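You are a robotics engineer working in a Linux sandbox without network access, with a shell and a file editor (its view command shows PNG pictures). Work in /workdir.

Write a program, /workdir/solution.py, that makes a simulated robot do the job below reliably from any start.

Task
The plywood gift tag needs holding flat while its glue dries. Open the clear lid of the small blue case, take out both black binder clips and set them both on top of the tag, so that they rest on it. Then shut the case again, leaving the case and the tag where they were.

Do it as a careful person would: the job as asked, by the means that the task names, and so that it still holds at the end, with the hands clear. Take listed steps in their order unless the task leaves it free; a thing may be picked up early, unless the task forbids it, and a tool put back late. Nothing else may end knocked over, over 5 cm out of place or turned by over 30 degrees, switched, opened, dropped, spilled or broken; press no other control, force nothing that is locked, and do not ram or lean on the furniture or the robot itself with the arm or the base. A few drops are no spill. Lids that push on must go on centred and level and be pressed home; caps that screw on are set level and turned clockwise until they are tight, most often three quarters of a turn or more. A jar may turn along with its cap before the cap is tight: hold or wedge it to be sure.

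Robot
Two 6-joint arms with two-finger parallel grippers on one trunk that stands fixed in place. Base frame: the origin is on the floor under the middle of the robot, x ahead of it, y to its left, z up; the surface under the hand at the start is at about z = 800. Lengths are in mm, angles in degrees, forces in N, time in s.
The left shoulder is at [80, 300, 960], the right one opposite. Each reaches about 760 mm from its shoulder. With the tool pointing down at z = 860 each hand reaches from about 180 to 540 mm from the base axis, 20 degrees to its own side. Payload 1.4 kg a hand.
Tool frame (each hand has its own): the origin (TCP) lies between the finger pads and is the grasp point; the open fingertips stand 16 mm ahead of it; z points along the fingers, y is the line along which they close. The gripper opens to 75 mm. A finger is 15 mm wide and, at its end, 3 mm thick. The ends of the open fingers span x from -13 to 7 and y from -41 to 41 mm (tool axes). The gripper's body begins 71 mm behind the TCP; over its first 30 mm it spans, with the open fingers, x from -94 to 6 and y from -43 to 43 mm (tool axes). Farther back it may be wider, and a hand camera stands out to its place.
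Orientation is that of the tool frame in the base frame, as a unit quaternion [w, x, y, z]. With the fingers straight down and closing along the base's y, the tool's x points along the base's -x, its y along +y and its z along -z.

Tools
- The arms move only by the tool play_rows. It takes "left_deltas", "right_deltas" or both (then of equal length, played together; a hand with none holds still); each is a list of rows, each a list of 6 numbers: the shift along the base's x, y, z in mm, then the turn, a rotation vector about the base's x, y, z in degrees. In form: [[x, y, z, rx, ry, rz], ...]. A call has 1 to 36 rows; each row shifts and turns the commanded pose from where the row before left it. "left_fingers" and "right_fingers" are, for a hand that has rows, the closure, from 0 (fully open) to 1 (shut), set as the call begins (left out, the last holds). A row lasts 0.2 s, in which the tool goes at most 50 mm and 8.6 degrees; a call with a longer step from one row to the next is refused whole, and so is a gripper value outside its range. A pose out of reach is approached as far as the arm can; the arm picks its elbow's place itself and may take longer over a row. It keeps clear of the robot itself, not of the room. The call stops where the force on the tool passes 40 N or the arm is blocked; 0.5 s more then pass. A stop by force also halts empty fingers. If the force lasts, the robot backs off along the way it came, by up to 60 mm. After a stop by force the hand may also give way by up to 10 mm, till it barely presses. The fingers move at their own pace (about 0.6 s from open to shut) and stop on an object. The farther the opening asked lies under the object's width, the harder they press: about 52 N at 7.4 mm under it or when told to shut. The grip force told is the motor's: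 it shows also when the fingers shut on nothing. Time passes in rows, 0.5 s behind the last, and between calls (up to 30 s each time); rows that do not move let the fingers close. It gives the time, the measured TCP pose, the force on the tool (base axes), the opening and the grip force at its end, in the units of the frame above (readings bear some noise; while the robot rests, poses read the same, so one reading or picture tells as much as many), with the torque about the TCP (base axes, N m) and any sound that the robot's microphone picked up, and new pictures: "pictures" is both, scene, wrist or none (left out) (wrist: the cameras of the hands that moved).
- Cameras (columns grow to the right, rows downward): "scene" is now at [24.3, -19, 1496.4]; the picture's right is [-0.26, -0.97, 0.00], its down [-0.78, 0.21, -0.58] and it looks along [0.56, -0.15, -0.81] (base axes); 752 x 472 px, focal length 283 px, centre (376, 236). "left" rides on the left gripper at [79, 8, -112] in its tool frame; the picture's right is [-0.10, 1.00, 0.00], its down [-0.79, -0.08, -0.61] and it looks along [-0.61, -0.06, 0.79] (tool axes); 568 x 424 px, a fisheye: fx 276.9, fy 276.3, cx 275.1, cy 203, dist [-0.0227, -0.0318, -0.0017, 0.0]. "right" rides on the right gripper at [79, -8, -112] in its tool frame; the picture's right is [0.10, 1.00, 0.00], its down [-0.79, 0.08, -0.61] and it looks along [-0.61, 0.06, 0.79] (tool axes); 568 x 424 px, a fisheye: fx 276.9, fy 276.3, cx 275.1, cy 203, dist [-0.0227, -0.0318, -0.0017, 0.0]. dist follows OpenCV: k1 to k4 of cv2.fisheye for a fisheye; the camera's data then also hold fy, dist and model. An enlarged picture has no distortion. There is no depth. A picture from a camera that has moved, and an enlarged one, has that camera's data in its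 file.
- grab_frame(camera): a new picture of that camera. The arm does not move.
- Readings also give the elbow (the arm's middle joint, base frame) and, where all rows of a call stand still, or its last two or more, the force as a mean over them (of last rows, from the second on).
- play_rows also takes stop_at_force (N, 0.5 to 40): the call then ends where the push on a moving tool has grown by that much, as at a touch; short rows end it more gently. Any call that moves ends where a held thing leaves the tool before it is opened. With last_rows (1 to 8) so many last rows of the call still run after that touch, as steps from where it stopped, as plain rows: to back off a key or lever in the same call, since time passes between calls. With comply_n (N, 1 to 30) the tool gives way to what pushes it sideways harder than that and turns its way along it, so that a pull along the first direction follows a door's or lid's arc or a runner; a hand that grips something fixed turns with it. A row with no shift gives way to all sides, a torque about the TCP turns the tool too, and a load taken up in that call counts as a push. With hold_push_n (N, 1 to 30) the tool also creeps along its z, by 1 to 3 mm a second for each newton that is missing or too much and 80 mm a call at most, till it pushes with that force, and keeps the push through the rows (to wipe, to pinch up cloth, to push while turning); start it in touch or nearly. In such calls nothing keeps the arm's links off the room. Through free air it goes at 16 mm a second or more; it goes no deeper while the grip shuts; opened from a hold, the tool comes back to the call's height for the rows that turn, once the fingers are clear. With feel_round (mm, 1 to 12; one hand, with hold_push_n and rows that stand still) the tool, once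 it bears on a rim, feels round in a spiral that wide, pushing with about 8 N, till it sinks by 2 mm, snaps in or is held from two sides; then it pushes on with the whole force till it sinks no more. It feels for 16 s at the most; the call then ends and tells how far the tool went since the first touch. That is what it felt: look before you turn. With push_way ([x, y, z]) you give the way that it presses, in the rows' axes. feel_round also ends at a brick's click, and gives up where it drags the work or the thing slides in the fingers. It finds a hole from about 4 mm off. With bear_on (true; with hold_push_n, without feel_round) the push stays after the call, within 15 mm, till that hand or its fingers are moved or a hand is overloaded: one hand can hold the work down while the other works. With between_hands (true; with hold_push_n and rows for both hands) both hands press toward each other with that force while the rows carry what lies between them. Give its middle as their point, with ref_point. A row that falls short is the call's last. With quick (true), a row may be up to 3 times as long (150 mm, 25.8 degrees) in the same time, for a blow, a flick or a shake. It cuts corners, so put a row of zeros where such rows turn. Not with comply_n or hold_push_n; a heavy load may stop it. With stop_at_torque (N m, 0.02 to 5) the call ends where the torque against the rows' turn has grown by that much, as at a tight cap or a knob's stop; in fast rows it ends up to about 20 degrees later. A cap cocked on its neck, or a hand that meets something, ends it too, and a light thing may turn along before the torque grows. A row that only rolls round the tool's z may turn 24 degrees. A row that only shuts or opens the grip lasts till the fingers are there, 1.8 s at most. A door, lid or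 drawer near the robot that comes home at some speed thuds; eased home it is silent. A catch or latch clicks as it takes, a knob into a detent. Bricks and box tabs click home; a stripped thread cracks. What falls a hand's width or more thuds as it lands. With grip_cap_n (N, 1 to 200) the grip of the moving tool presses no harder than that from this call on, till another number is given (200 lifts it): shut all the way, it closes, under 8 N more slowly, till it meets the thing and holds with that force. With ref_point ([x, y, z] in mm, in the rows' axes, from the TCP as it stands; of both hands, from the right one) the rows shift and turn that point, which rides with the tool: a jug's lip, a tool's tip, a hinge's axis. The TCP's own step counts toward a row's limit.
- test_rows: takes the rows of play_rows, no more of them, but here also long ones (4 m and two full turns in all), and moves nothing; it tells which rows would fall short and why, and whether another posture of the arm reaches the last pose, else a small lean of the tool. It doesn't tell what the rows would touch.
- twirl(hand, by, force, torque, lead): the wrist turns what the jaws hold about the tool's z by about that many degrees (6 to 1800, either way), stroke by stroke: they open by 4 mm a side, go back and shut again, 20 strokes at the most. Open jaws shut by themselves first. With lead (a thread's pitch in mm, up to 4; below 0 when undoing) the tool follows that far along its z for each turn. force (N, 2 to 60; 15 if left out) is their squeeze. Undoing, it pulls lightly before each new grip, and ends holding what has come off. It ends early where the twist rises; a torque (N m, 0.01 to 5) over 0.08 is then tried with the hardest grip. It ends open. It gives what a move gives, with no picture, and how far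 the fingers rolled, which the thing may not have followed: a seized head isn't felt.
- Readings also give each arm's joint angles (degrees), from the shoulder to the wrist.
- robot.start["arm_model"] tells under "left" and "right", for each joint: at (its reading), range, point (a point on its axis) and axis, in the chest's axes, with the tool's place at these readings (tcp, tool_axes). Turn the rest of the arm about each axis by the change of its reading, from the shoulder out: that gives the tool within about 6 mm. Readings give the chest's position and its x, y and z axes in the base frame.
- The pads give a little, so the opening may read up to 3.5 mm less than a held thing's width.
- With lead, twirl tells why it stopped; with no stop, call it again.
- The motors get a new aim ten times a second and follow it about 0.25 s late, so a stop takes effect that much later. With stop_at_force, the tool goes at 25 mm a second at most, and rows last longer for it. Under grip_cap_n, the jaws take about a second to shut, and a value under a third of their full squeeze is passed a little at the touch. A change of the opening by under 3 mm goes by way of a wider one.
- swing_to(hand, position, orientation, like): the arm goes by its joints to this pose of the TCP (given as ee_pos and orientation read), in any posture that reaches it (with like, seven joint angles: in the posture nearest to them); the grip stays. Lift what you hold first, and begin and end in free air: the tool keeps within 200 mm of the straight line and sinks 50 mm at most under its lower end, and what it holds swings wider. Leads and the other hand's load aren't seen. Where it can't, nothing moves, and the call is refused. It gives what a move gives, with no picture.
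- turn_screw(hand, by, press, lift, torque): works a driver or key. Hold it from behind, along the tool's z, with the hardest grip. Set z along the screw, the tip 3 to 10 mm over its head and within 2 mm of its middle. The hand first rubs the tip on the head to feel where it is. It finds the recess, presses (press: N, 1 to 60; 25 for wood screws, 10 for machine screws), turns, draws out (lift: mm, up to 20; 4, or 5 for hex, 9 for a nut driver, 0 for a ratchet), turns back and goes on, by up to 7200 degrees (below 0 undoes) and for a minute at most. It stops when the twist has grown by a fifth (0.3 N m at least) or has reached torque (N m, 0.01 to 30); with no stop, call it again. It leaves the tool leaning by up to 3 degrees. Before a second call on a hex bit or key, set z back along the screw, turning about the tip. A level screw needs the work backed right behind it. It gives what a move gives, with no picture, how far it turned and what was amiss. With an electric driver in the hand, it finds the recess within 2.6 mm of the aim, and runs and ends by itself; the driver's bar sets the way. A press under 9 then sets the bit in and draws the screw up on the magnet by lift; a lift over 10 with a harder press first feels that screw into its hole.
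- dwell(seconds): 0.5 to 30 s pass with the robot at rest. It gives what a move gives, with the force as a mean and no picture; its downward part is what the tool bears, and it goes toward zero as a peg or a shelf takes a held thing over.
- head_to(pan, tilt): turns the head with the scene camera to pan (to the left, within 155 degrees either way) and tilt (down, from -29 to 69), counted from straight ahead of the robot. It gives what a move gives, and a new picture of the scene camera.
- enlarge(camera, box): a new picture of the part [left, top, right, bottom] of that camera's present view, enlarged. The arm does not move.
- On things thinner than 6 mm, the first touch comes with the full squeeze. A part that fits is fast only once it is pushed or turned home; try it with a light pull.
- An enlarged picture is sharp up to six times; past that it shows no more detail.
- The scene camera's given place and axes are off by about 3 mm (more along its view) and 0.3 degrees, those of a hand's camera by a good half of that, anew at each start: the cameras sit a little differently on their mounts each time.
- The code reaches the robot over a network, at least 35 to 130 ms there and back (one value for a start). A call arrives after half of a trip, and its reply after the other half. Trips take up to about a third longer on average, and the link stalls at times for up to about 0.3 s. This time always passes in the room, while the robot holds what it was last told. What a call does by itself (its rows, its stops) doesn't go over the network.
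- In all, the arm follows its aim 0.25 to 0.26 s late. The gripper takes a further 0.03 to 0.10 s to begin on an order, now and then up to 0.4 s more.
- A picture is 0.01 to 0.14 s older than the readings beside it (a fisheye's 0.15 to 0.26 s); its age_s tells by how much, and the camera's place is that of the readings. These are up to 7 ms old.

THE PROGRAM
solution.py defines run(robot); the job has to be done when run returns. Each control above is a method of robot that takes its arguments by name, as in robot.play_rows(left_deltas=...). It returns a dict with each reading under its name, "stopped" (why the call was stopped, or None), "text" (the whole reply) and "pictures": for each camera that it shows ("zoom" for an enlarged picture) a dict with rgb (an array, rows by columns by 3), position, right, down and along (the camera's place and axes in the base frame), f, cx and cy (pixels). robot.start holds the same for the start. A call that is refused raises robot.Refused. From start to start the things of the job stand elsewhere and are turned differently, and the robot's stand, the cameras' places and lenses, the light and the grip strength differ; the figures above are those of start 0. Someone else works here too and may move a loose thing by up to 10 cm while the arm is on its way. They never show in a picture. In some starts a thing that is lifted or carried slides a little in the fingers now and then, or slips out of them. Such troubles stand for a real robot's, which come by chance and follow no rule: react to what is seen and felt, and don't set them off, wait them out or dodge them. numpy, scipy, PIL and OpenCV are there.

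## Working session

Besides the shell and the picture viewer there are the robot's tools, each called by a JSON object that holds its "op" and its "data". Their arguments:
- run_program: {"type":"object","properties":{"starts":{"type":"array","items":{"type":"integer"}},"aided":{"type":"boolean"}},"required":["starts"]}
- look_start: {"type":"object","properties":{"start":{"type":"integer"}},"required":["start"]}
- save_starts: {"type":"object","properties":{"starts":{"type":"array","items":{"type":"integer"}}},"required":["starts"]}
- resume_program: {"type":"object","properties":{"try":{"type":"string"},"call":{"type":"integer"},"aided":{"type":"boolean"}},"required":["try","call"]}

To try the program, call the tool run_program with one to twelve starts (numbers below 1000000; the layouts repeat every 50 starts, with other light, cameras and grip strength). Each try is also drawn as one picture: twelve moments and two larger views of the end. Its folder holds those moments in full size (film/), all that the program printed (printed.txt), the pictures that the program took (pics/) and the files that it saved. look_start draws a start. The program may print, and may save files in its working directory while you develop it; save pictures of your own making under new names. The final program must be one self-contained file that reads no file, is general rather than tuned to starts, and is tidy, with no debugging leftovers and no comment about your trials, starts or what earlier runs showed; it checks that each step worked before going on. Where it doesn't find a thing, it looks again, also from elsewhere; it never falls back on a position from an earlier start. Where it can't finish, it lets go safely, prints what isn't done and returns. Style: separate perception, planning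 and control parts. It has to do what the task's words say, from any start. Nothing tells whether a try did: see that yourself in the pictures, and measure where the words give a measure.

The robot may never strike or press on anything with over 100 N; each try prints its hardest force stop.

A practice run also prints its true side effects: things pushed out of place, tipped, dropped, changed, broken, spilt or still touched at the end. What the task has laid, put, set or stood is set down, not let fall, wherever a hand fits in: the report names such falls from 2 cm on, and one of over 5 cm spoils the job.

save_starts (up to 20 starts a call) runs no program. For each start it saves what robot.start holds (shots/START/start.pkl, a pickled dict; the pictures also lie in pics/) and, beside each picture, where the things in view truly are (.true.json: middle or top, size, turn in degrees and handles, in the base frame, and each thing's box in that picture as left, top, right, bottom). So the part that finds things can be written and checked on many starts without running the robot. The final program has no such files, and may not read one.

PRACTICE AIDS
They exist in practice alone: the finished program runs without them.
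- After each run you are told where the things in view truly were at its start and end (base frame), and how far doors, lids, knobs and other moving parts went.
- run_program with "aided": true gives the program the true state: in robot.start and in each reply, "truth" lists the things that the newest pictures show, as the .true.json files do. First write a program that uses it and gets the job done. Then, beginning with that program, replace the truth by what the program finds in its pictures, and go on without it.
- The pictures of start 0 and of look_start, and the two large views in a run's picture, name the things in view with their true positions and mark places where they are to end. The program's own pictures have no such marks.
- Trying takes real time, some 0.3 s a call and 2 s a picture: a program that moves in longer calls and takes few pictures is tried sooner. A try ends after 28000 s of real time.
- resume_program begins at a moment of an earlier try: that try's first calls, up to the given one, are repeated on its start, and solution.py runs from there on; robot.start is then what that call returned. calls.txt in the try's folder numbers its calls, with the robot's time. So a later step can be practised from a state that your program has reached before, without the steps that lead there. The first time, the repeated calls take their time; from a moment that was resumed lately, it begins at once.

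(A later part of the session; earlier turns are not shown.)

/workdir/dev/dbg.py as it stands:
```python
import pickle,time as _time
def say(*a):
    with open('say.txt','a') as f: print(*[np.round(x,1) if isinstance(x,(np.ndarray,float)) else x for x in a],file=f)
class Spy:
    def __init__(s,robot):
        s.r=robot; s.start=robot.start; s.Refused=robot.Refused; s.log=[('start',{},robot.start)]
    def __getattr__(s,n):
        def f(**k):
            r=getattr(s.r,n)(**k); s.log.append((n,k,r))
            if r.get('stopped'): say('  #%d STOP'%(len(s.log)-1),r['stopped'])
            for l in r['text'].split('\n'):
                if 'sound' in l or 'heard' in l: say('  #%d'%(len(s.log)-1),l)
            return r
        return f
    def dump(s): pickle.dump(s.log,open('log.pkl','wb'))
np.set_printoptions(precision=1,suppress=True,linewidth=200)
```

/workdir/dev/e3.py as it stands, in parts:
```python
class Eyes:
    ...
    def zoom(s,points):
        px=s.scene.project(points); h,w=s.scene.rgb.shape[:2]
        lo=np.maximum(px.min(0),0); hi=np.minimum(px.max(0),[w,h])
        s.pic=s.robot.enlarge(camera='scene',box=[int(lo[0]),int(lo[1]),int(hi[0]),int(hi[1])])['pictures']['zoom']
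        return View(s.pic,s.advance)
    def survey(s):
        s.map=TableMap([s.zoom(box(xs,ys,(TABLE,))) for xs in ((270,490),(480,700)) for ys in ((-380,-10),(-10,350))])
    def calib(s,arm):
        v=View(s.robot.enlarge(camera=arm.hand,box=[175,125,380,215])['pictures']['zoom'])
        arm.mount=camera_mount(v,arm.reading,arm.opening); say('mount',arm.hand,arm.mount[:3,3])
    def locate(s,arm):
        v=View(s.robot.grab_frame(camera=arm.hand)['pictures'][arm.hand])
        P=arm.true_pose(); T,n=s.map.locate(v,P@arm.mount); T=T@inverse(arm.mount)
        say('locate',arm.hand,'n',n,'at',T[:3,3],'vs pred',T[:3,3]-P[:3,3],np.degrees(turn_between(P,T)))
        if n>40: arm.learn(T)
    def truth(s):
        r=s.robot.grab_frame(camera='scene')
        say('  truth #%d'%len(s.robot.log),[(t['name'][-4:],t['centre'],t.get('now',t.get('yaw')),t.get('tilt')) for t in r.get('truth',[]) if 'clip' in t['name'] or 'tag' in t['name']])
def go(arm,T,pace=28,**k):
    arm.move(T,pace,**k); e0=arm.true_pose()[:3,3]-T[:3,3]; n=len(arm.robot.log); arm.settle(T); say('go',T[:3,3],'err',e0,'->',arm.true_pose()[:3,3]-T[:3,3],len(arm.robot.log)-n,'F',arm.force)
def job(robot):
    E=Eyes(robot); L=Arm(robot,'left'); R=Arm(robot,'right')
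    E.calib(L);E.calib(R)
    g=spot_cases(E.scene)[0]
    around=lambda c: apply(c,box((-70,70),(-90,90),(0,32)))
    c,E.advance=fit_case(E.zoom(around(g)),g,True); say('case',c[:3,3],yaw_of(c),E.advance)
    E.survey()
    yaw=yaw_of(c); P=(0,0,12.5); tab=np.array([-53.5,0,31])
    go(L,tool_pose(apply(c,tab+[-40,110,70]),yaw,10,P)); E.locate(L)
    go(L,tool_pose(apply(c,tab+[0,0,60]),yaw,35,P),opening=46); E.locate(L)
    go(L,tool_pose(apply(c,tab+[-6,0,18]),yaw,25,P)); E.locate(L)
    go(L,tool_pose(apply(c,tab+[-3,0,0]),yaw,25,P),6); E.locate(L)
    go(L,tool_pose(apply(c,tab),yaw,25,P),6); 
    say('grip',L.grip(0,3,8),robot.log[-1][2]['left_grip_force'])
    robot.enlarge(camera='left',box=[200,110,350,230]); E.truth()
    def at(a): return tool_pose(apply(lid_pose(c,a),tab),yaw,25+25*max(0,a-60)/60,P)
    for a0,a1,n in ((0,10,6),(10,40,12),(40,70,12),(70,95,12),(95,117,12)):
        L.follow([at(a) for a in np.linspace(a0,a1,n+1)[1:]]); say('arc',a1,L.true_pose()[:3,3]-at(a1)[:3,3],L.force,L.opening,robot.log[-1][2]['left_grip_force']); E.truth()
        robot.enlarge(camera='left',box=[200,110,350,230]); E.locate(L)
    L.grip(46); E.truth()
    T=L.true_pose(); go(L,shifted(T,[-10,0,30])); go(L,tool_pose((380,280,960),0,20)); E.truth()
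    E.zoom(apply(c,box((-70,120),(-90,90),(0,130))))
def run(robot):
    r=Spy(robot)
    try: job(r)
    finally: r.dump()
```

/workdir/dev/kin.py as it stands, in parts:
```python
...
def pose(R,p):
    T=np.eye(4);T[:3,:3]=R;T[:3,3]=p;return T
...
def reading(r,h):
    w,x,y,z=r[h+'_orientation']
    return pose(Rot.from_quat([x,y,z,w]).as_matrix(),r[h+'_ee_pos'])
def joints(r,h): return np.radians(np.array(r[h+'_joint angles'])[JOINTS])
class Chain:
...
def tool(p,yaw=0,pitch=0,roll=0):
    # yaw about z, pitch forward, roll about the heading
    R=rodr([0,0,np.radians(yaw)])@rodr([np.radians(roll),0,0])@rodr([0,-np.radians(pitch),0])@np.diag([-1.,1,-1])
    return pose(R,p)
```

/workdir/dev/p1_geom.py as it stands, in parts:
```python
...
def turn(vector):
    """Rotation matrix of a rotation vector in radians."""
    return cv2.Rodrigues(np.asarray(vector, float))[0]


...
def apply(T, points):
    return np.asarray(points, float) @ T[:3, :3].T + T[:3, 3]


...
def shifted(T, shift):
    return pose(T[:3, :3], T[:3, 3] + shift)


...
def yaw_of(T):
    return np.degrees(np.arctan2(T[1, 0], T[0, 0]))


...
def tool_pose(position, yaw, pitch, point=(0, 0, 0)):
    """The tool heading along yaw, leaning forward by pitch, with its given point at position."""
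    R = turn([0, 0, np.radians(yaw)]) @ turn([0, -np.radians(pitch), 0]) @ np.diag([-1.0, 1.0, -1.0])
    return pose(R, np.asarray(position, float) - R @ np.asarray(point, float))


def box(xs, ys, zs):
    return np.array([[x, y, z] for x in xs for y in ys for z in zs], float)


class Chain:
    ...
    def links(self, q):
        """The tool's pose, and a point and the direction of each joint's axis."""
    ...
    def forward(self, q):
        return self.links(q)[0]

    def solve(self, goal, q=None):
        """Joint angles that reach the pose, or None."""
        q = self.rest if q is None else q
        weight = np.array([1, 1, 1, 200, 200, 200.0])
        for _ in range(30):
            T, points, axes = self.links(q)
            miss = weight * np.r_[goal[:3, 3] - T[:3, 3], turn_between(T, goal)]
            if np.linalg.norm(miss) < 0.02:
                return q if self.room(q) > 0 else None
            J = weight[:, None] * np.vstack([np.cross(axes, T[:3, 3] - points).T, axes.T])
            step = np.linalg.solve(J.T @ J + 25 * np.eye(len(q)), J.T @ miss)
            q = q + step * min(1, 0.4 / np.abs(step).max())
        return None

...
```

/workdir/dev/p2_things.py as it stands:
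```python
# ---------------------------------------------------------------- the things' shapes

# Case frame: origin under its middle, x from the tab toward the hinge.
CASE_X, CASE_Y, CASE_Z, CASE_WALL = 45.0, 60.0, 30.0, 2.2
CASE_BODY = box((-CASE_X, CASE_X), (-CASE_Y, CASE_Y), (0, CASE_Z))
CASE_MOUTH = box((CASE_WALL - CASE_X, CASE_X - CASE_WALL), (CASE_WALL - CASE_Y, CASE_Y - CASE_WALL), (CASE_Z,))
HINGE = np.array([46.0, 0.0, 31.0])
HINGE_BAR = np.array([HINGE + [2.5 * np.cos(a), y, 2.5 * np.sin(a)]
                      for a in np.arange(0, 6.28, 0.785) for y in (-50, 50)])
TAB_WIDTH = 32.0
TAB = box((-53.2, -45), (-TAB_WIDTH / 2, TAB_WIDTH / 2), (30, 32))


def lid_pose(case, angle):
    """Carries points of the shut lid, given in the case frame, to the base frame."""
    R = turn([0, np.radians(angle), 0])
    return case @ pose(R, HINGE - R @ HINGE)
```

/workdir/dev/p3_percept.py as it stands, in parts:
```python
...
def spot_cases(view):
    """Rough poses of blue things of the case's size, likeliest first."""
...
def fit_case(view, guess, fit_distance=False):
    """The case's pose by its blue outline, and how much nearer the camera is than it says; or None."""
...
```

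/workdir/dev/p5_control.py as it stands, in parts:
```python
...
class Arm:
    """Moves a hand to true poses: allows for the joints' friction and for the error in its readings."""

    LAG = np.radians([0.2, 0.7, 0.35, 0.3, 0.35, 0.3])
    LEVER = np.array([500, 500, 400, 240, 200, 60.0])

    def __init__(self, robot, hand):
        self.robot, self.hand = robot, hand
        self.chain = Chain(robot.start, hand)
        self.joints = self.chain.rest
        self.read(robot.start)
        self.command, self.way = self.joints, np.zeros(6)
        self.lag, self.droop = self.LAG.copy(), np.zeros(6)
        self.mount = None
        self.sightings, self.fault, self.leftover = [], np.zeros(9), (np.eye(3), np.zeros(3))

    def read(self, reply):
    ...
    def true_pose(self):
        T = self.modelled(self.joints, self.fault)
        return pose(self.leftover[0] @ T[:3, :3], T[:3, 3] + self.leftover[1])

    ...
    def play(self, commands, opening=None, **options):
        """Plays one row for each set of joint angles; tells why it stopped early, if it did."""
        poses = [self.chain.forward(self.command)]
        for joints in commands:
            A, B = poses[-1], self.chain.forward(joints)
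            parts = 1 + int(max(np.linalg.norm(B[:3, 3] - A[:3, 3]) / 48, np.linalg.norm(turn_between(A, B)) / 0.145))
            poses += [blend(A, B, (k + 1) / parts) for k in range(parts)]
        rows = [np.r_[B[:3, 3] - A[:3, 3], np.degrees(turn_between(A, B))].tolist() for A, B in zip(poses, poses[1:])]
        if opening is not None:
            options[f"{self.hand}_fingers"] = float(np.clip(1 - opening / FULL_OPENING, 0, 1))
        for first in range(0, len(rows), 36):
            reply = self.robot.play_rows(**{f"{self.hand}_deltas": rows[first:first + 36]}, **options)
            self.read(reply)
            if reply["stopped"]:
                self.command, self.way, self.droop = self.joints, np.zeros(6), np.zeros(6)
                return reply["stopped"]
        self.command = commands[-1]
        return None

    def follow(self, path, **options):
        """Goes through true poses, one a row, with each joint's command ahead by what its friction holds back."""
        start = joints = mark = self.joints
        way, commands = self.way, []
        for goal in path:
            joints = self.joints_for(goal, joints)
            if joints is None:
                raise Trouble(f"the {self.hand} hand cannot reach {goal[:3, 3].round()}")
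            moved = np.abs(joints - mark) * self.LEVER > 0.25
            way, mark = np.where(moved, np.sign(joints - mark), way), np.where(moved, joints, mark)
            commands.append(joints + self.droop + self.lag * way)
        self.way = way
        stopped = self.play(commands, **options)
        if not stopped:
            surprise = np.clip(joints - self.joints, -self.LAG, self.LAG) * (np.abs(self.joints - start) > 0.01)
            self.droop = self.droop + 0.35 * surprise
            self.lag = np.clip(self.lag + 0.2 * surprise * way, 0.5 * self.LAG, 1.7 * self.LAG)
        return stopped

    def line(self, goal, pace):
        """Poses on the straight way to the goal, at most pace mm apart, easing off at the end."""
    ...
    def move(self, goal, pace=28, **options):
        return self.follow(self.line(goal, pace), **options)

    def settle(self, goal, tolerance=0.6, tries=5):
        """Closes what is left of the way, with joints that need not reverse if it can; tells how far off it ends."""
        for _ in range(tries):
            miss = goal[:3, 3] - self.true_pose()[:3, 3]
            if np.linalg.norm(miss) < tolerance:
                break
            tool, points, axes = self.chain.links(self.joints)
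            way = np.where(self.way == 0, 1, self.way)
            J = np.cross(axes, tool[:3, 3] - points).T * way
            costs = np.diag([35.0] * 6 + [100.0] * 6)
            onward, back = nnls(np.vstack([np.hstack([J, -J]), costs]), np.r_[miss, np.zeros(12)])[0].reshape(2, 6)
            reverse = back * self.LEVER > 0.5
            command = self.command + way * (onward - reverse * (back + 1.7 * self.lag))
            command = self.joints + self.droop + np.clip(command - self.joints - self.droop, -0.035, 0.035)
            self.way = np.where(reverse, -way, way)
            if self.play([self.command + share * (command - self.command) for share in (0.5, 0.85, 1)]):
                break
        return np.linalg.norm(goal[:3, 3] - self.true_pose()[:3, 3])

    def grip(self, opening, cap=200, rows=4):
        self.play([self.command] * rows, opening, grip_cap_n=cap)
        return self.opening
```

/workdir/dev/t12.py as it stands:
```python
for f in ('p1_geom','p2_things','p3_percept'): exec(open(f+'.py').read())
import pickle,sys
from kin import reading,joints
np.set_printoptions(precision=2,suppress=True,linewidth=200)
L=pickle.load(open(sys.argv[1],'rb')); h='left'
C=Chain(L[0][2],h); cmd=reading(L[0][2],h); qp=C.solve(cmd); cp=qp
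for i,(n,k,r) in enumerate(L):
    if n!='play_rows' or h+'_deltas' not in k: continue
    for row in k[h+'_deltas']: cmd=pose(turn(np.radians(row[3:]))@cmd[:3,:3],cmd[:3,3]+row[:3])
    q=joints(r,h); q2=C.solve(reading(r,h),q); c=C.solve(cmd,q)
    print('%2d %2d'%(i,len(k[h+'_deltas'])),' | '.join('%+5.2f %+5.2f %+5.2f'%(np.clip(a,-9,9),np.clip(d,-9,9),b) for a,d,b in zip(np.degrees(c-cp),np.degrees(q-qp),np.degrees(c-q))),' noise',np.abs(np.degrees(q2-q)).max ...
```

```bash
cd /workdir/dev; python3 t12.py ../runs/009_start0/log.pkl 2>&1 | head -50 | cut -c1-125; python3 - <<'EOF'
import pickle
L=pickle.load(open('/workdir/runs/009_start0/log.pkl','rb'))
print(L[5][2]['text'])
print([round(l[2]['time'],2) for l in L[:25]])
EOF
```

```text
 1 11 +9.00 +9.00 -0.09 | -3.02 -3.43 +0.41 | +2.19 +2.21 -0.01 | -9.00 -9.00 -0.63 | +9.00 +9.00 -0.06 | +9.00 +9.00 +0.01  
 2  2 -1.92 -1.70 -0.31 | -0.00 +0.00 +0.41 | +0.00 +0.00 -0.01 | -0.00 -0.10 -0.53 | -0.00 +0.00 -0.06 | -0.00 -0.10 +0.11  
 3  1 +0.00 +0.00 -0.31 | -1.91 -0.50 -1.00 | -0.00 -0.10 +0.08 | +0.00 -0.10 -0.43 | +0.00 +0.00 -0.06 | +0.00 +0.20 -0.09  
 4  1 -0.00 +0.00 -0.31 | +0.00 -0.20 -0.80 | -1.02 -0.90 -0.04 | +0.00 +0.00 -0.43 | -0.00 +0.00 -0.06 | -0.00 -0.10 +0.01  
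 5  4 -0.00 -0.20 -0.11 | +0.00 +0.00 -0.80 | -0.00 -0.30 +0.26 | -1.00 -1.20 -0.22 | -0.00 -0.10 +0.04 | +0.00 -0.10 +0.11  
 6  2 +0.00 +0.00 -0.11 | +0.00 -0.10 -0.70 | +0.00 +0.10 +0.16 | -0.00 -0.20 -0.02 | +0.35 +0.30 +0.08 | +0.00 +0.10 +0.01  
 7  4 +0.00 +0.10 -0.21 | -0.00 -0.10 -0.61 | +0.01 +0.10 +0.07 | -0.00 -0.10 +0.08 | +0.00 +0.10 -0.02 | +1.21 +1.00 +0.22  
 8  4 -0.52 -0.50 -0.22 | -0.11 -0.10 -0.62 | -0.34 +0.00 -0.27 | +0.42 +0.10 +0.40 | +0.03 +0.00 +0.01 | -0.20 -0.10 +0.12  
 9  1 +0.18 +0.20 -0.24 | +0.01 +0.00 -0.61 | -0.19 +0.00 -0.47 | +0.91 +0.80 +0.50 | +0.70 +0.70 +0.02 | -1.90 -1.50 -0.28  
10  2 +1.32 +0.80 +0.28 | -0.12 -0.10 -0.63 | -0.30 -0.40 -0.36 | +0.15 +0.70 -0.05 | +0.15 +0.00 +0.17 | +1.48 +0.60 +0.60  
11  2 +0.00 +0.10 +0.18 | +0.00 +0.00 -0.63 | -0.00 +0.00 -0.36 | +0.00 +0.00 -0.05 | +0.00 +0.00 +0.17 | +0.05 +0.10 +0.55  
12  2 +0.00 +0.00 +0.18 | +0.00 +0.00 -0.63 | -0.00 -0.10 -0.26 | +0.00 +0.00 -0.05 | +0.00 +0.00 +0.17 | +0.00 +0.00 +0.55  
13  4 +1.34 +1.40 +0.12 | +0.00 +0.00 -0.63 | -0.00 +0.00 -0.26 | +0.00 +0.00 -0.05 | +0.00 +0.20 -0.03 | +0.00 +0.50 +0.05  
14  4 +0.00 +0.00 +0.12 | +0.36 +0.00 -0.27 | +0.00 +0.00 -0.26 | +0.00 -0.10 +0.05 | -0.00 +0.00 -0.03 | +0.00 +0.00 +0.05  
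15  2 -0.00 +0.10 +0.02 | +0.00 +0.00 -0.27 | +1.08 +0.40 +0.42 | +0.00 +0.10 -0.05 | +0.00 +0.10 -0.13 | +0.00 +0.00 +0.05  
16  4 +0.00 +0.00 +0.02 | -0.00 +0.00 -0.27 | -0.00 +0.10 +0.32 | -1.39 -0.90 -0.53 | -0.00 +0.00 -0.13 | -0.00 +0.00 +0.05  
17  4 +0.00 +0.00 +0.02 | -0.00 +0.00 -0.27 | -0.00 +0.00 +0.32 | +0.00 -0.10 -0.43 | -1.31 -1.00 -0.44 | -0.00 -0.10 +0.15  
18  2 +0.00 -0.10 +0.12 | -0.00 +0.00 -0.27 | +0.00 +0.00 +0.32 | -0.00 +0.00 -0.44 | +0.00 -0.10 -0.34 | -1.73 -1.50 -0.08  
19  2 +0.07 +0.10 +0.09 | +0.02 +0.00 -0.24 | -0.35 +0.10 -0.13 | +0.41 -0.20 +0.18 | +0.62 +0.00 +0.28 | +0.23 +0.10 +0.05  
20  4 -0.57 -0.30 -0.19 | +0.51 +0.00 +0.27 | -0.35 +0.00 -0.48 | +0.61 +0.40 +0.39 | -0.75 -0.20 -0.27 | +0.64 +0.60 +0.09  
21  4 -0.87 -0.60 -0.46 | -0.22 +0.00 +0.05 | +0.03 +0.00 -0.45 | +0.19 +0.00 +0.58 | -0.69 -0.20 -0.75 | -0.78 -0.20 -0.49  
22  4 +0.00 +0.00 -0.46 | +0.00 +0.00 +0.05 | -0.00 +0.00 -0.45 | +0.00 +0.00 +0.58 | +0.00 +0.00 -0.75 | +0.05 +0.00 -0.44  
23  1 +0.00 +0.00 -0.46 | +0.00 +0.00 +0.05 | +0.00 +0.00 -0.45 | +0.00 +0.00 +0.58 | +0.00 +0.00 -0.75 | +0.00 +0.00 -0.44  
24  1 -1.39 -1.70 -0.15 | -0.00 +0.00 +0.05 | +0.00 +0.00 -0.44 | -0.00 +0.50 +0.08 | +0.00 -0.70 -0.05 | -0.00 -0.30 -0.14  
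25  4 +0.00 +0.00 -0.15 | +1.94 +1.20 +0.79 | -0.00 +0.10 -0.55 | +0.00 -0.30 +0.38 | -0.00 +0.00 -0.05 | +0.00 +0.00 -0.14  
26  1 +0.00 +0.00 -0.15 | +0.00 +0.30 +0.49 | +1.12 +0.40 +0.17 | +0.00 +0.30 +0.08 | +0.00 +0.10 -0.15 | +0.00 +0.00 -0.14  
27  4 -0.00 -0.10 -0.05 | -0.00 +0.10 +0.39 | +0.00 +0.40 -0.23 | -1.02 -1.00 +0.06 | -0.00 -0.20 +0.05 | -0.00 +0.00 -0.14  
28  2 -0.00 +0.10 -0.15 | -0.00 +0.00 +0.39 | +0.00 +0.00 -0.23 | +0.00 +0.00 +0.06 | +0.34 +0.30 +0.09 | -0.00 +0.00 -0.14  
29  4 +0.00 +0.00 -0.15 | +0.00 +0.00 +0.39 | +0.00 +0.00 -0.22 | -0.00 +0.00 +0.06 | +0.00 +0.10 -0.01 | +1.86 +1.50 +0.23  
30  4 +1.04 +0.90 -0.01 | -0.08 +0.00 +0.31 | -0.31 -0.10 -0.44 | +0.54 +0.40 +0.21 | +0.14 +0.10 +0.02 | -1.14 -0.40 -0.52  
31  4 +0.62 +0.40 +0.21 | +0.47 +0.20 +0.59 | -0.44 -0.10 -0.78 | -0.00 +0.00 +0.20 | +0.31 +0.10 +0.24 | +0.33 +0.00 -0.19  
32  2 +0.61 +0.70 +0.12 | +0.18 +0.30 +0.47 | -0.07 -0.30 -0.55 | -0.18 +0.00 +0.02 | +0.74 +0.90 +0.08 | -1.58 -1.50 -0.26  
33  2 +0.00 +0.00 +0.12 | +0.00 +0.00 +0.47 | -0.00 +0.00 -0.55 | +0.00 +0.00 +0.02 | +0.00 +0.00 +0.08 | +0.05 +0.10 -0.31  
34  4 +0.00 +0.00 +0.12 | +0.00 +0.00 +0.47 | +0.00 +0.00 -0.55 | +0.00 +0.00 +0.02 | +0.00 +0.00 +0.08 | +0.00 +0.00 -0.31  
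35  2 -1.53 -1.20 -0.21 | -0.00 +0.00 +0.47 | +0.00 +0.00 -0.55 | -0.00 -0.10 +0.12 | -0.00 +0.20 -0.13 | -0.00 -0.20 -0.11  
36  4 +0.00 +0.00 -0.21 | +1.04 +0.60 +0.90 | -0.01 +0.00 -0.55 | +0.00 -0.20 +0.33 | +0.00 +0.00 -0.12 | +0.00 +0.00 -0.11  
37  1 +0.00 +0.00 -0.21 | +0.00 +0.30 +0.60 | +1.37 +0.40 +0.42 | +0.00 +0.30 +0.03 | +0.00 +0.00 -0.12 | +0.00 +0.00 -0.11  
38  4 -0.00 +0.10 -0.31 | +0.00 +0.00 +0.60 | -0.00 +0.70 -0.28 | +0.88 +0.50 +0.41 | -0.00 +0.10 -0.22 | -0.00 +0.10 -0.21  
39  4 +0.00 -0.20 -0.11 | -0.00 +0.00 +0.60 | +0.01 +0.10 -0.37 | -0.00 +0.00 +0.41 | +0.63 +0.00 +0.41 | -0.00 -0.20 -0.02  
40  1 -0.00 +0.00 -0.11 | +0.00 +0.10 +0.50 | -0.00 -0.10 -0.28 | -0.00 +0.20 +0.21 | +0.00 +0.30 +0.11 | +0.72 +0.60 +0.10  
41  1 -0.48 -0.30 -0.29 | +0.10 +0.20 +0.40 | -0.13 +0.00 -0.41 | +0.60 +0.60 +0.20 | +0.02 +0.00 +0.13 | +0.01 -0.10 +0.21  
42  2 +0.50 +0.30 -0.09 | -0.33 +0.00 +0.07 | -0.73 -0.70 -0.44 | +0.47 +0.60 +0.07 | +1.07 +1.00 +0.20 | -1.07 -0.40 -0.46  
43  2 +0.43 +0.30 +0.04 | -1.78 -0.90 -0.81 | -0.70 -0.40 -0.74 | -0.88 -0.80 -0.01 | -0.41 -0.10 -0.11 | -0.59 -0.60 -0.45  
44  4 -0.00 +0.00 +0.04 | +0.00 -0.10 -0.71 | -0.00 +0.00 -0.74 | +0.00 +0.00 -0.01 | -0.00 +0.00 -0.11 | +0.05 +0.00 -0.40  
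45  1 +0.00 +0.00 +0.04 | +0.00 +0.00 -0.71 | +0.00 +0.00 -0.74 | +0.00 +0.00 -0.01 | +0.00 +0.00 -0.11 | +0.00 +0.00 -0.40  
46  2 +1.95 +1.80 +0.19 | +0.00 +0.00 -0.71 | -0.00 -0.20 -0.54 | +0.00 +0.20 -0.21 | -0.00 -0.10 -0.01 | +0.00 -0.10 -0.30  
47  4 -0.00 +0.30 -0.11 | +1.64 +0.10 +0.83 | -0.00 +0.10 -0.64 | -0.00 -0.50 +0.29 | -0.00 +0.10 -0.11 | -0.00 -0.10 -0.20  
48  4 -0.00 +0.00 -0.11 | -0.00 +0.30 +0.53 | +1.32 +1.00 -0.32 | -0.00 -0.10 +0.39 | -0.00 +0.10 -0.21 | +0.00 -0.10 -0.10  
49  4 +0.00 -0.10 -0.01 | +0.00 +0.10 +0.43 | -0.00 +0.00 -0.32 | -1.47 -0.70 -0.38 | +0.00 -0.10 -0.11 | -0.00 +0.00 -0.10  
50  2 -0.00 +0.10 -0.11 | -0.00 +0.00 +0.43 | +0.00 +0.00 -0.32 | -0.00 -0.20 -0.18 | -0.43 -0.30 -0.24 | -0.00 +0.00 -0.10  
time: 6.7
left_ee_pos: [447.2, 104.8, 913.1]
left_orientation: [0.24, -0.019, 0.97, -0.008]
left_force: [1.7, -2.6, 0.0]
left_moment: [0.03, 0.0, 0.05]
left_grip_width: 75.0
left_grip_force: 0.1
left_joint angles: [28.9, 22.5, 0.0, 94.2, 38.3, 102.7, 28.3]
left_elbow: [165.9, 241.9, 1204.1]
right_ee_pos: [398.0, -301.0, 884.7]
right_orientation: [0.003, 0.001, 1.0, 0.002]
right_force: [0.9, -0.3, -0.4]
right_moment: [0.01, -0.05, 0.0]
right_grip_width: 75.0
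right_grip_force: 0.1
right_joint angles: [-0.3, 26.7, 0.0, 93.3, 59.7, 89.7, -0.2]
right_elbow: [199.1, -301.0, 1196.0]
left joints allow a turn about the tool's z of: [150.0, -90.0]
chest position: [0.1, 0.0, 960.0]
chest axes: [[1.0, 0.0, 0.0], [0.0, 1.0, 0.0], [0.0, 0.0, 1.0]]
head pan, tilt: [-15.1, 54.3]
[0.0, 2.8, 3.8, 4.5, 5.3, 6.7, 7.7, 9.1, 10.4, 11.3, 12.3, 13.3, 14.2, 15.6, 17.0, 18.0, 19.4, 20.8, 21.8, 22.8, 24.1, 25.5, 26.9, 27.7, 28.4]
```

```bash
cd /workdir/dev; cat > t13.py <<'EOF'
for f in ('p1_geom','p2_things','p3_percept'): exec(open(f+'.py').read())
import pickle,sys
from kin import reading,joints
L=pickle.load(open('../runs/009_start0/log.pkl','rb')); h='left'
C=Chain(L[0][2],h); cmd=reading(L[0][2],h); qp=C.solve(cmd); cp=qp
D=[]
for i,(n,k,r) in enumerate(L):
    if n!='play_rows' or h+'_deltas' not in k: continue
    for row in k[h+'_deltas']: cmd=pose(turn(np.radians(row[3:]))@cmd[:3,:3],cmd[:3,3]+row[:3])
    q=C.solve(reading(r,h),joints(r,h)); c=C.solve(cmd,q)
    D.append(np.r_[np.degrees(c-cp),np.degrees(c-qp),np.degrees(c-q),len(k[h+'_deltas']),np.linalg.norm(C.forward(c)[:3,3]-C.forward(cp)[:3,3]),i]); qp=q;cp=c
D=np.array(D); D=D[np.abs(D[:,:6]).max(1)<5]; np.save('/tmp/D.npy',D)
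S=330; im=np.full((2*S,3*S,3),255,np.uint8)
for j in range(6):
    ox,oy=(j%3)*S+S//2,(j//3)*S+S//2
    cv2.line(im,(ox-S//2,oy),(ox+S//2,oy),(180,180,180)); cv2.line(im,(ox,oy-S//2),(ox,oy+S//2),(180,180,180))
    for v in (-1,-.5,.5,1): cv2.line(im,(ox-S//2,int(oy-v*120)),(ox+S//2-5,int(oy-v*120)),(230,230,230))
    for d in D:
        if np.abs(d[:6]).max()<0.1: col=(160,160,160)
        elif abs(d[j])<0.02: col=(255,0,0)
        else: col={1:(0,0,255),2:(0,160,255),4:(0,150,0)}[int(d[18])]
        cv2.circle(im,(int(ox+np.clip(d[6+j],-2.6,2.6)*60),int(oy-d[12+j]*120)),2,col,-1)
cv2.imwrite('../m.png',im)
EOF
python3 t13.py
```

```text
(no output)
```

View /workdir/m.png

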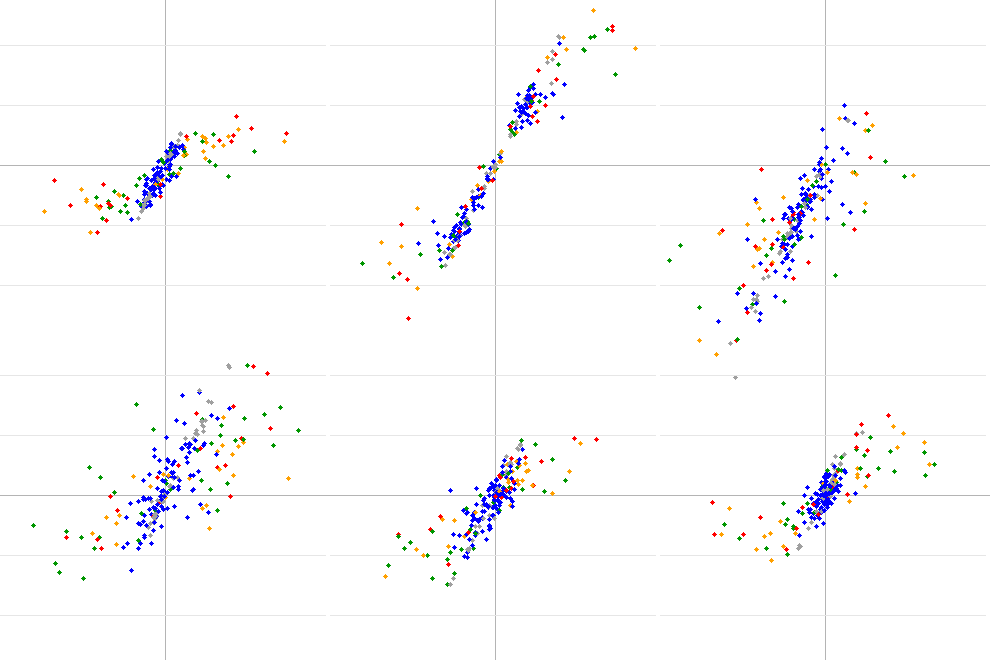

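```bash
cd /workdir/dev; cat > t14.py <<'EOF'
for f in ('p1_geom','p2_things','p3_percept'): exec(open(f+'.py').read())
import pickle,sys
from kin import reading,joints
np.set_printoptions(precision=2,suppress=True,linewidth=200)
def load(fn,h='left'):
    L=pickle.load(open(fn,'rb')); C=Chain(L[0][2],h); cmd=reading(L[0][2],h); qp=C.solve(cmd); out=[]; c=qp
    for i,(n,k,r) in enumerate(L):
        if n!='play_rows' or h+'_deltas' not in k: continue
        cs=[]
        for row in k[h+'_deltas']:
            cmd=pose(turn(np.radians(row[3:]))@cmd[:3,:3],cmd[:3,3]+row[:3]); c=C.solve(cmd,c); cs.append(c)
        q=C.solve(reading(r,h),joints(r,h)); T,P,A=C.links(q)
        J=np.vstack([np.cross(A,T[:3,3]-P).T,A.T*57.3])*np.pi/180
        out.append((np.degrees(qp),np.degrees(cs),np.degrees(q),J)); qp=q
        if r['stopped']: break
    return out
def res(x,D,w=1.0):
    o=[]
    for qp,cs,q,J in D:
        m=qp
        for c in cs: m=np.clip(m,c-x[6:12]-x[:6],c-x[6:12]+x[:6])
        o.append(J@(q-m)*[1,1,1,w,w,w])
    return np.array(o)
for fn,sl in (('009_start0',slice(1,111)),('009_start0',slice(112,None)),('008_start1',slice(None)),('007_start1',slice(None)),('006_start0',slice(None))):
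    D=load('../runs/%s/log.pkl'%fn)[sl]
    x=least_squares(lambda x:np.r_[res(x,D).ravel(),x[6:]*1],np.r_[.2,.6,.3,.2,.2,.2,np.zeros(6)],loss='soft_l1').x
    print(fn,len(D),'lag',x[:6],'droop',x[6:],'rms',res(x,D).std(0),'| fixed',np.sqrt((res(np.r_[.2,.65,.25,.2,.15,.15,np.zeros(6)],D)**2).mean(0)))
EOF
python3 t14.py
```

```text
009_start0 110 lag [0.21 0.6  0.34 0.29 0.31 0.29] droop [-0.1  -0.05 -0.21  0.03 -0.08 -0.04] rms [0.74 0.65 0.93 0.14 0.2  0.12] | fixed [1.21 0.74 1.37 0.21 0.24 0.15]
009_start0 110 lag [0.25 0.81 0.41 0.27 0.26 0.28] droop [-0.03  0.19 -0.55  0.1  -0.02  0.06] rms [0.76 0.69 1.4  0.15 0.23 0.12] | fixed [1.58 0.94 2.97 0.23 0.35 0.16]
008_start1 42 lag [0.16 0.64 0.38 0.24 0.21 0.28] droop [-0.08 -0.12  0.    0.02 -0.06  0.01] rms [1.33 0.89 1.64 0.15 0.37 0.13] | fixed [1.44 1.05 2.03 0.16 0.42 0.15]
007_start1 28 lag [0.11 0.59 4.7  0.03 0.15 0.32] droop [-0.12  0.02  4.02  0.1  -0.31 -0.53] rms [19.77  6.65 22.31  1.38  7.6   0.39] | fixed [31.4  16.31 31.56  3.22  9.94  0.38]
006_start0 20 lag [0.14 0.56 0.43 0.14 0.24 0.41] droop [-0.02 -0.08  0.08 -0.25 -0.    0.1 ] rms [1.06 0.55 1.42 0.2  0.3  0.17] | fixed [1.53 1.05 1.96 0.3  0.4  0.18]
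```

```bash
cd /workdir/dev; python3 - <<'EOF'
s=open('p5_control.py').read()
s=s.replace("LAG = np.radians([0.2, 0.7, 0.35, 0.3, 0.35, 0.3])","LAG = np.radians([0.2, 0.62, 0.35, 0.27, 0.27, 0.28])")
s=s.replace("""        self.command, self.way = self.joints, np.zeros(6)
        self.lag, self.droop = self.LAG.copy(), np.zeros(6)
""","""        self.command, self.way, self.droop = self.joints, np.zeros(6), np.zeros(6)
""")
s=s.replace("start = joints = mark = self.joints","joints = mark = self.joints")
s=s.replace("self.lag * way","self.LAG * way").replace("1.7 * self.lag","1.7 * self.LAG")
s=s.replace("""            surprise = np.clip(joints - self.joints, -self.LAG, self.LAG) * (np.abs(self.joints - start) > 0.01)
            self.droop = self.droop + 0.35 * surprise
            self.lag = np.clip(self.lag + 0.2 * surprise * way, 0.5 * self.LAG, 1.7 * self.LAG)
""","""            miss = np.clip(path[-1][:3, 3] - self.true_pose()[:3, 3], -3, 3)
            self.droop = 0.9 * self.droop + 0.25 * np.linalg.pinv(self.chain.levers(self.joints)) @ miss
""")
s=s.replace("""            tool, points, axes = self.chain.links(self.joints)
            way = np.where(self.way == 0, 1, self.way)
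            J = np.cross(axes, tool[:3, 3] - points).T * way
""","""            way = np.where(self.way == 0, 1, self.way)
            J = self.chain.levers(self.joints) * way
""")
s=s.replace("tolerance=0.6, tries=5","tolerance=1.0, tries=4")
open('p5_control.py','w').write(s)
s=open('p1_geom.py').read()
s=s.replace('''    def solve(self, goal, q=None):''','''    def levers(self, q):
        """How the tool's position changes with each joint."""
        T, points, axes = self.links(q)
        return np.cross(axes, T[:3, 3] - points).T

    def solve(self, goal, q=None):''')
open('p1_geom.py','w').write(s)
s=open('e3.py').read()
open('e0.py','w').write(s[:s.index('def job(robot)')].replace("if 'clip' in t['name'] or 'tag' in t['name']","if 'case' in t['name']")+'''def run(robot):
    r=Spy(robot)
    try: job(r)
    finally: r.dump()
''')
EOF
cat > e6.py <<'EOF'
def job(robot):
    E=Eyes(robot); L=Arm(robot,'left'); R=Arm(robot,'right')
    E.calib(L);E.calib(R)
    g=spot_cases(E.scene)[0]
    around=lambda c: apply(c,box((-70,70),(-90,90),(0,32)))
    c,E.advance=fit_case(E.zoom(around(g)),g,True); say('case',c[:3,3],yaw_of(c),E.advance)
    E.survey()
    yaw=yaw_of(c); P=(0,0,12.5); tab=np.array([-53.5,0,31])
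    L.move(tool_pose(apply(c,tab+[-40,110,70]),yaw,10,P)); E.locate(L)
    L.move(tool_pose(apply(c,tab+[-6,0,40]),yaw,30,P),opening=46); E.locate(L)
    go(L,tool_pose(apply(c,tab+[-4,0,8]),yaw,30,P)); E.locate(L)
    go(L,tool_pose(apply(c,tab),yaw,30,P),6); 
    say('grip',L.grip(0,1,8),robot.log[-1][2]['left_grip_force'])
    E.truth()
    far=c[0,3]>500
    def at(a,out=0): return tool_pose(apply(lid_pose(c,a),tab+[-out,0,0]),yaw,30+(15*min(1,a/60) if far else 0),P)
    def arc(a0,a1):
        L.follow([at(a) for a in np.linspace(a0,a1,int(abs(a1-a0)/3)+2)[1:]]); say('arc',a1,L.true_pose()[:3,3]-at(a1)[:3,3],L.force,L.opening,robot.log[-1][2]['left_grip_force']); E.truth()
        E.locate(L)
    for a0,a1 in ((0,40),(40,70),(70,90),(90,105)): arc(a0,a1)
    L.grip(46); E.truth(); a0=105
    robot.enlarge(camera='left',box=[200,110,350,230])
    for a in (75,65,55,45):
        say('grip',L.grip(0,1,8),robot.log[-1][2]['left_grip_force'])
        if L.opening<25: break
        arc(a0,a); a0=a
        L.grip(46); robot.dwell(seconds=3); E.truth()
    else:
        say('grip',L.grip(0,1,8),robot.log[-1][2]['left_grip_force']); arc(45,0); L.grip(46); E.truth()
    T=L.true_pose(); L.move(shifted(T,[-10,0,30])); L.move(tool_pose((380,280,960),0,20)); E.truth()
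EOF
cat p1_geom.py p2_things.py p3_percept.py p5_control.py dbg.py e0.py e6.py > ../solution.py
```

```text
(no output)
```

{"op": "run_program", "data": {"starts": [0,1], "aided": true}}

```text
start 0: the program ran to its end; ended at 90 s after 69 calls; force stops 0; side effects: none; picture: runs/010_start0/film.png
truly, at the start (base frame, mm): clip case lid middle [434.0, 100.0, 831.0], turned to -0.0 degrees (shut 0.0, open 120.0); binder clip middle [435.0, 125.0, 811.0], turned -85.0 degrees; plywood gift tag middle [443.0, -176.0, 801.0], turned -169.0 degrees; binder clip middle [435.0, 75.0, 811.0], turned -85.0 degrees; clip case middle [435.0, 100.0, 815.0], turned -90.0 degrees; grey ink pad lid middle [579.0, -472.0, 820.0], turned 2.0 degrees; grey ink pad middle [579.0, -472.0, 814.0], turned 2.0 degrees; embosser crank middle [657.0, 325.0, 870.0], turned to 0.0 degrees (shut 0.0, open 360.0); stamps drawer middle [498.0, 365.0, 618.0], slid to 0.0 (shut 0.0, open 340.0); masking tape strip middle [692.0, -324.0, 813.0], turned -90.0 degrees; card panel middle [717.0, -216.0, 810.0], its own corners [[646.0, -163.0, 810.0], [648.0, -272.0, 810.0], [789.0, -269.0, 810.0], [787.0, -160.0, 810.0]], 100% lying open; scrap paper sheet middle [748.0, -238.0, 809.0], its own corners [[639.0, -156.0, 809.0], [640.0, -321.0, 809.0], [857.0, -320.0, 809.0], [856.0, -154.0, 809.0]], 100% lying open; stamping press middle [748.0, -240.0, 812.0], turned -90.0 degrees; background stamp middle [720.0, -463.0, 817.0], turned -89.0 degrees; glass craft mat middle [758.0, -294.0, 802.0], turned -90.0 degrees; stamping press lid middle [749.0, -446.0, 812.0], turned to 181.0 degrees (shut 0.0, open 181.0)
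truly, at the end (base frame, mm): clip case lid middle [433.0, 100.0, 831.0], turned to -0.0 degrees (shut 0.0, open 120.0); binder clip middle [430.0, 125.0, 811.0], turned -81.0 degrees; plywood gift tag middle [443.0, -176.0, 801.0], turned -169.0 degrees; binder clip middle [433.0, 75.0, 811.0], turned -81.0 degrees; clip case middle [434.0, 100.0, 815.0], turned -87.0 degrees; grey ink pad lid middle [579.0, -472.0, 820.0], turned 2.0 degrees; grey ink pad middle [579.0, -472.0, 814.0], turned 2.0 degrees; embosser crank middle [657.0, 325.0, 870.0], turned to 0.0 degrees (shut 0.0, open 360.0); masking tape strip middle [692.0, -324.0, 813.0], turned -90.0 degrees; card panel middle [717.0, -216.0, 810.0], its own corners [[646.0, -163.0, 810.0], [648.0, -272.0, 810.0], [789.0, -269.0, 810.0], [787.0, -160.0, 810.0]], 100% lying open; scrap paper sheet middle [748.0, -238.0, 809.0], its own corners [[639.0, -156.0, 809.0], [640.0, -321.0, 809.0], [857.0, -320.0, 809.0], [856.0, -154.0, 809.0]], 100% lying open; stamping press middle [748.0, -240.0, 812.0], turned -90.0 degrees; background stamp middle [720.0, -463.0, 817.0], turned -89.0 degrees; stamps drawer middle [498.0, 365.0, 618.0], slid to 0.0 (shut 0.0, open 340.0); glass craft mat middle [758.0, -294.0, 802.0], turned -90.0 degrees; stamping press lid middle [749.0, -446.0, 812.0], turned to 181.0 degrees (shut 0.0, open 181.0)
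truly, parts that move: clip case lid turns from 0 (shut) to 120 (open) degrees: -0 at the start, -0 to 86.5 on the way, -0 at the end; embosser crank turns from 0 (shut) to 360 (open) degrees: 0 at the start, 0 to 0 on the way, 0 at the end; stamps drawer slides from 0 (shut) to 340 (open) mm: 0 at the start, 0 to 0 on the way, 0 at the end; stamping press lid turns from 0 (shut) to 181 (open) degrees: 181 at the start, 181 to 181 on the way, 181 at the end; embossing folder leaf turns from 0 (shut) to 112 (open) degrees: -0 at the start, -0 to -0 on the way, -0 at the end; embosser platform slides from 0 (shut) to 252 (open) mm: 0 at the start, 0 to 0 on the way, 0 at the end

start 1: the program ran to its end; ended at 104 s after 77 calls; force stops 0; side effects: none; picture: runs/010_start1/film.png
truly, at the start (base frame, mm): clip case lid middle [534.0, 100.0, 831.0], turned to -0.0 degrees (shut 0.0, open 120.0); binder clip middle [535.0, 125.0, 811.0], turned -85.0 degrees; plywood gift tag middle [460.0, -156.0, 801.0], turned -79.0 degrees; binder clip middle [535.0, 75.0, 811.0], turned -85.0 degrees; clip case middle [535.0, 100.0, 815.0], turned -90.0 degrees; grey ink pad lid middle [679.0, -472.0, 820.0], turned 2.0 degrees; grey ink pad middle [679.0, -472.0, 814.0], turned 2.0 degrees; stamps drawer middle [598.0, 365.0, 618.0], slid to 0.0 (shut 0.0, open 340.0); embosser crank middle [757.0, 325.0, 870.0], turned to 0.0 degrees (shut 0.0, open 360.0); masking tape strip middle [792.0, -324.0, 813.0], turned -90.0 degrees; inks drawer middle [598.0, 365.0, 514.0], slid to 0.0 (shut 0.0, open 340.0); card panel middle [817.0, -216.0, 810.0], its own corners [[746.0, -163.0, 810.0], [748.0, -272.0, 810.0], [889.0, -269.0, 810.0], [887.0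, -160.0, 810.0]], 100% lying open
truly, at the end (base frame, mm): clip case lid middle [531.0, 110.0, 831.0], turned to -0.0 degrees (shut 0.0, open 120.0); binder clip middle [532.0, 134.0, 811.0], turned -87.0 degrees; plywood gift tag middle [460.0, -156.0, 801.0], turned -79.0 degrees; binder clip middle [530.0, 84.0, 811.0], turned -88.0 degrees; clip case middle [533.0, 110.0, 815.0], turned -93.0 degrees; grey ink pad lid middle [679.0, -472.0, 820.0], turned 2.0 degrees; grey ink pad middle [679.0, -472.0, 814.0], turned 2.0 degrees; embosser crank middle [757.0, 325.0, 870.0], turned to 0.0 degrees (shut 0.0, open 360.0); masking tape strip middle [792.0, -324.0, 813.0], turned -90.0 degrees; stamps drawer middle [598.0, 365.0, 618.0], slid to 0.0 (shut 0.0, open 340.0); card panel middle [817.0, -216.0, 810.0], its own corners [[746.0, -163.0, 810.0], [748.0, -272.0, 810.0], [889.0, -269.0, 810.0], [887.0, -160.0, 810.0]], 100% lying open
truly, parts that move: clip case lid turns from 0 (shut) to 120 (open) degrees: -0 at the start, -0 to 86.9 on the way, -0 at the end; stamps drawer slides from 0 (shut) to 340 (open) mm: 0 at the start, 0 to 0 on the way, 0 at the end; embosser crank turns from 0 (shut) to 360 (open) degrees: 0 at the start, 0 to 0 on the way, 0 at the end; inks drawer slides from 0 (shut) to 340 (open) mm: 0 at the start, 0 to 0 on the way, 0 at the end; embossing folder leaf turns from 0 (shut) to 112 (open) degrees: -0 at the start, -0 to -0 on the way, -0 at the end; embosser platform slides from 0 (shut) to 252 (open) mm: 0 at the start, 0 to 0 on the way, 0 at the end
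```

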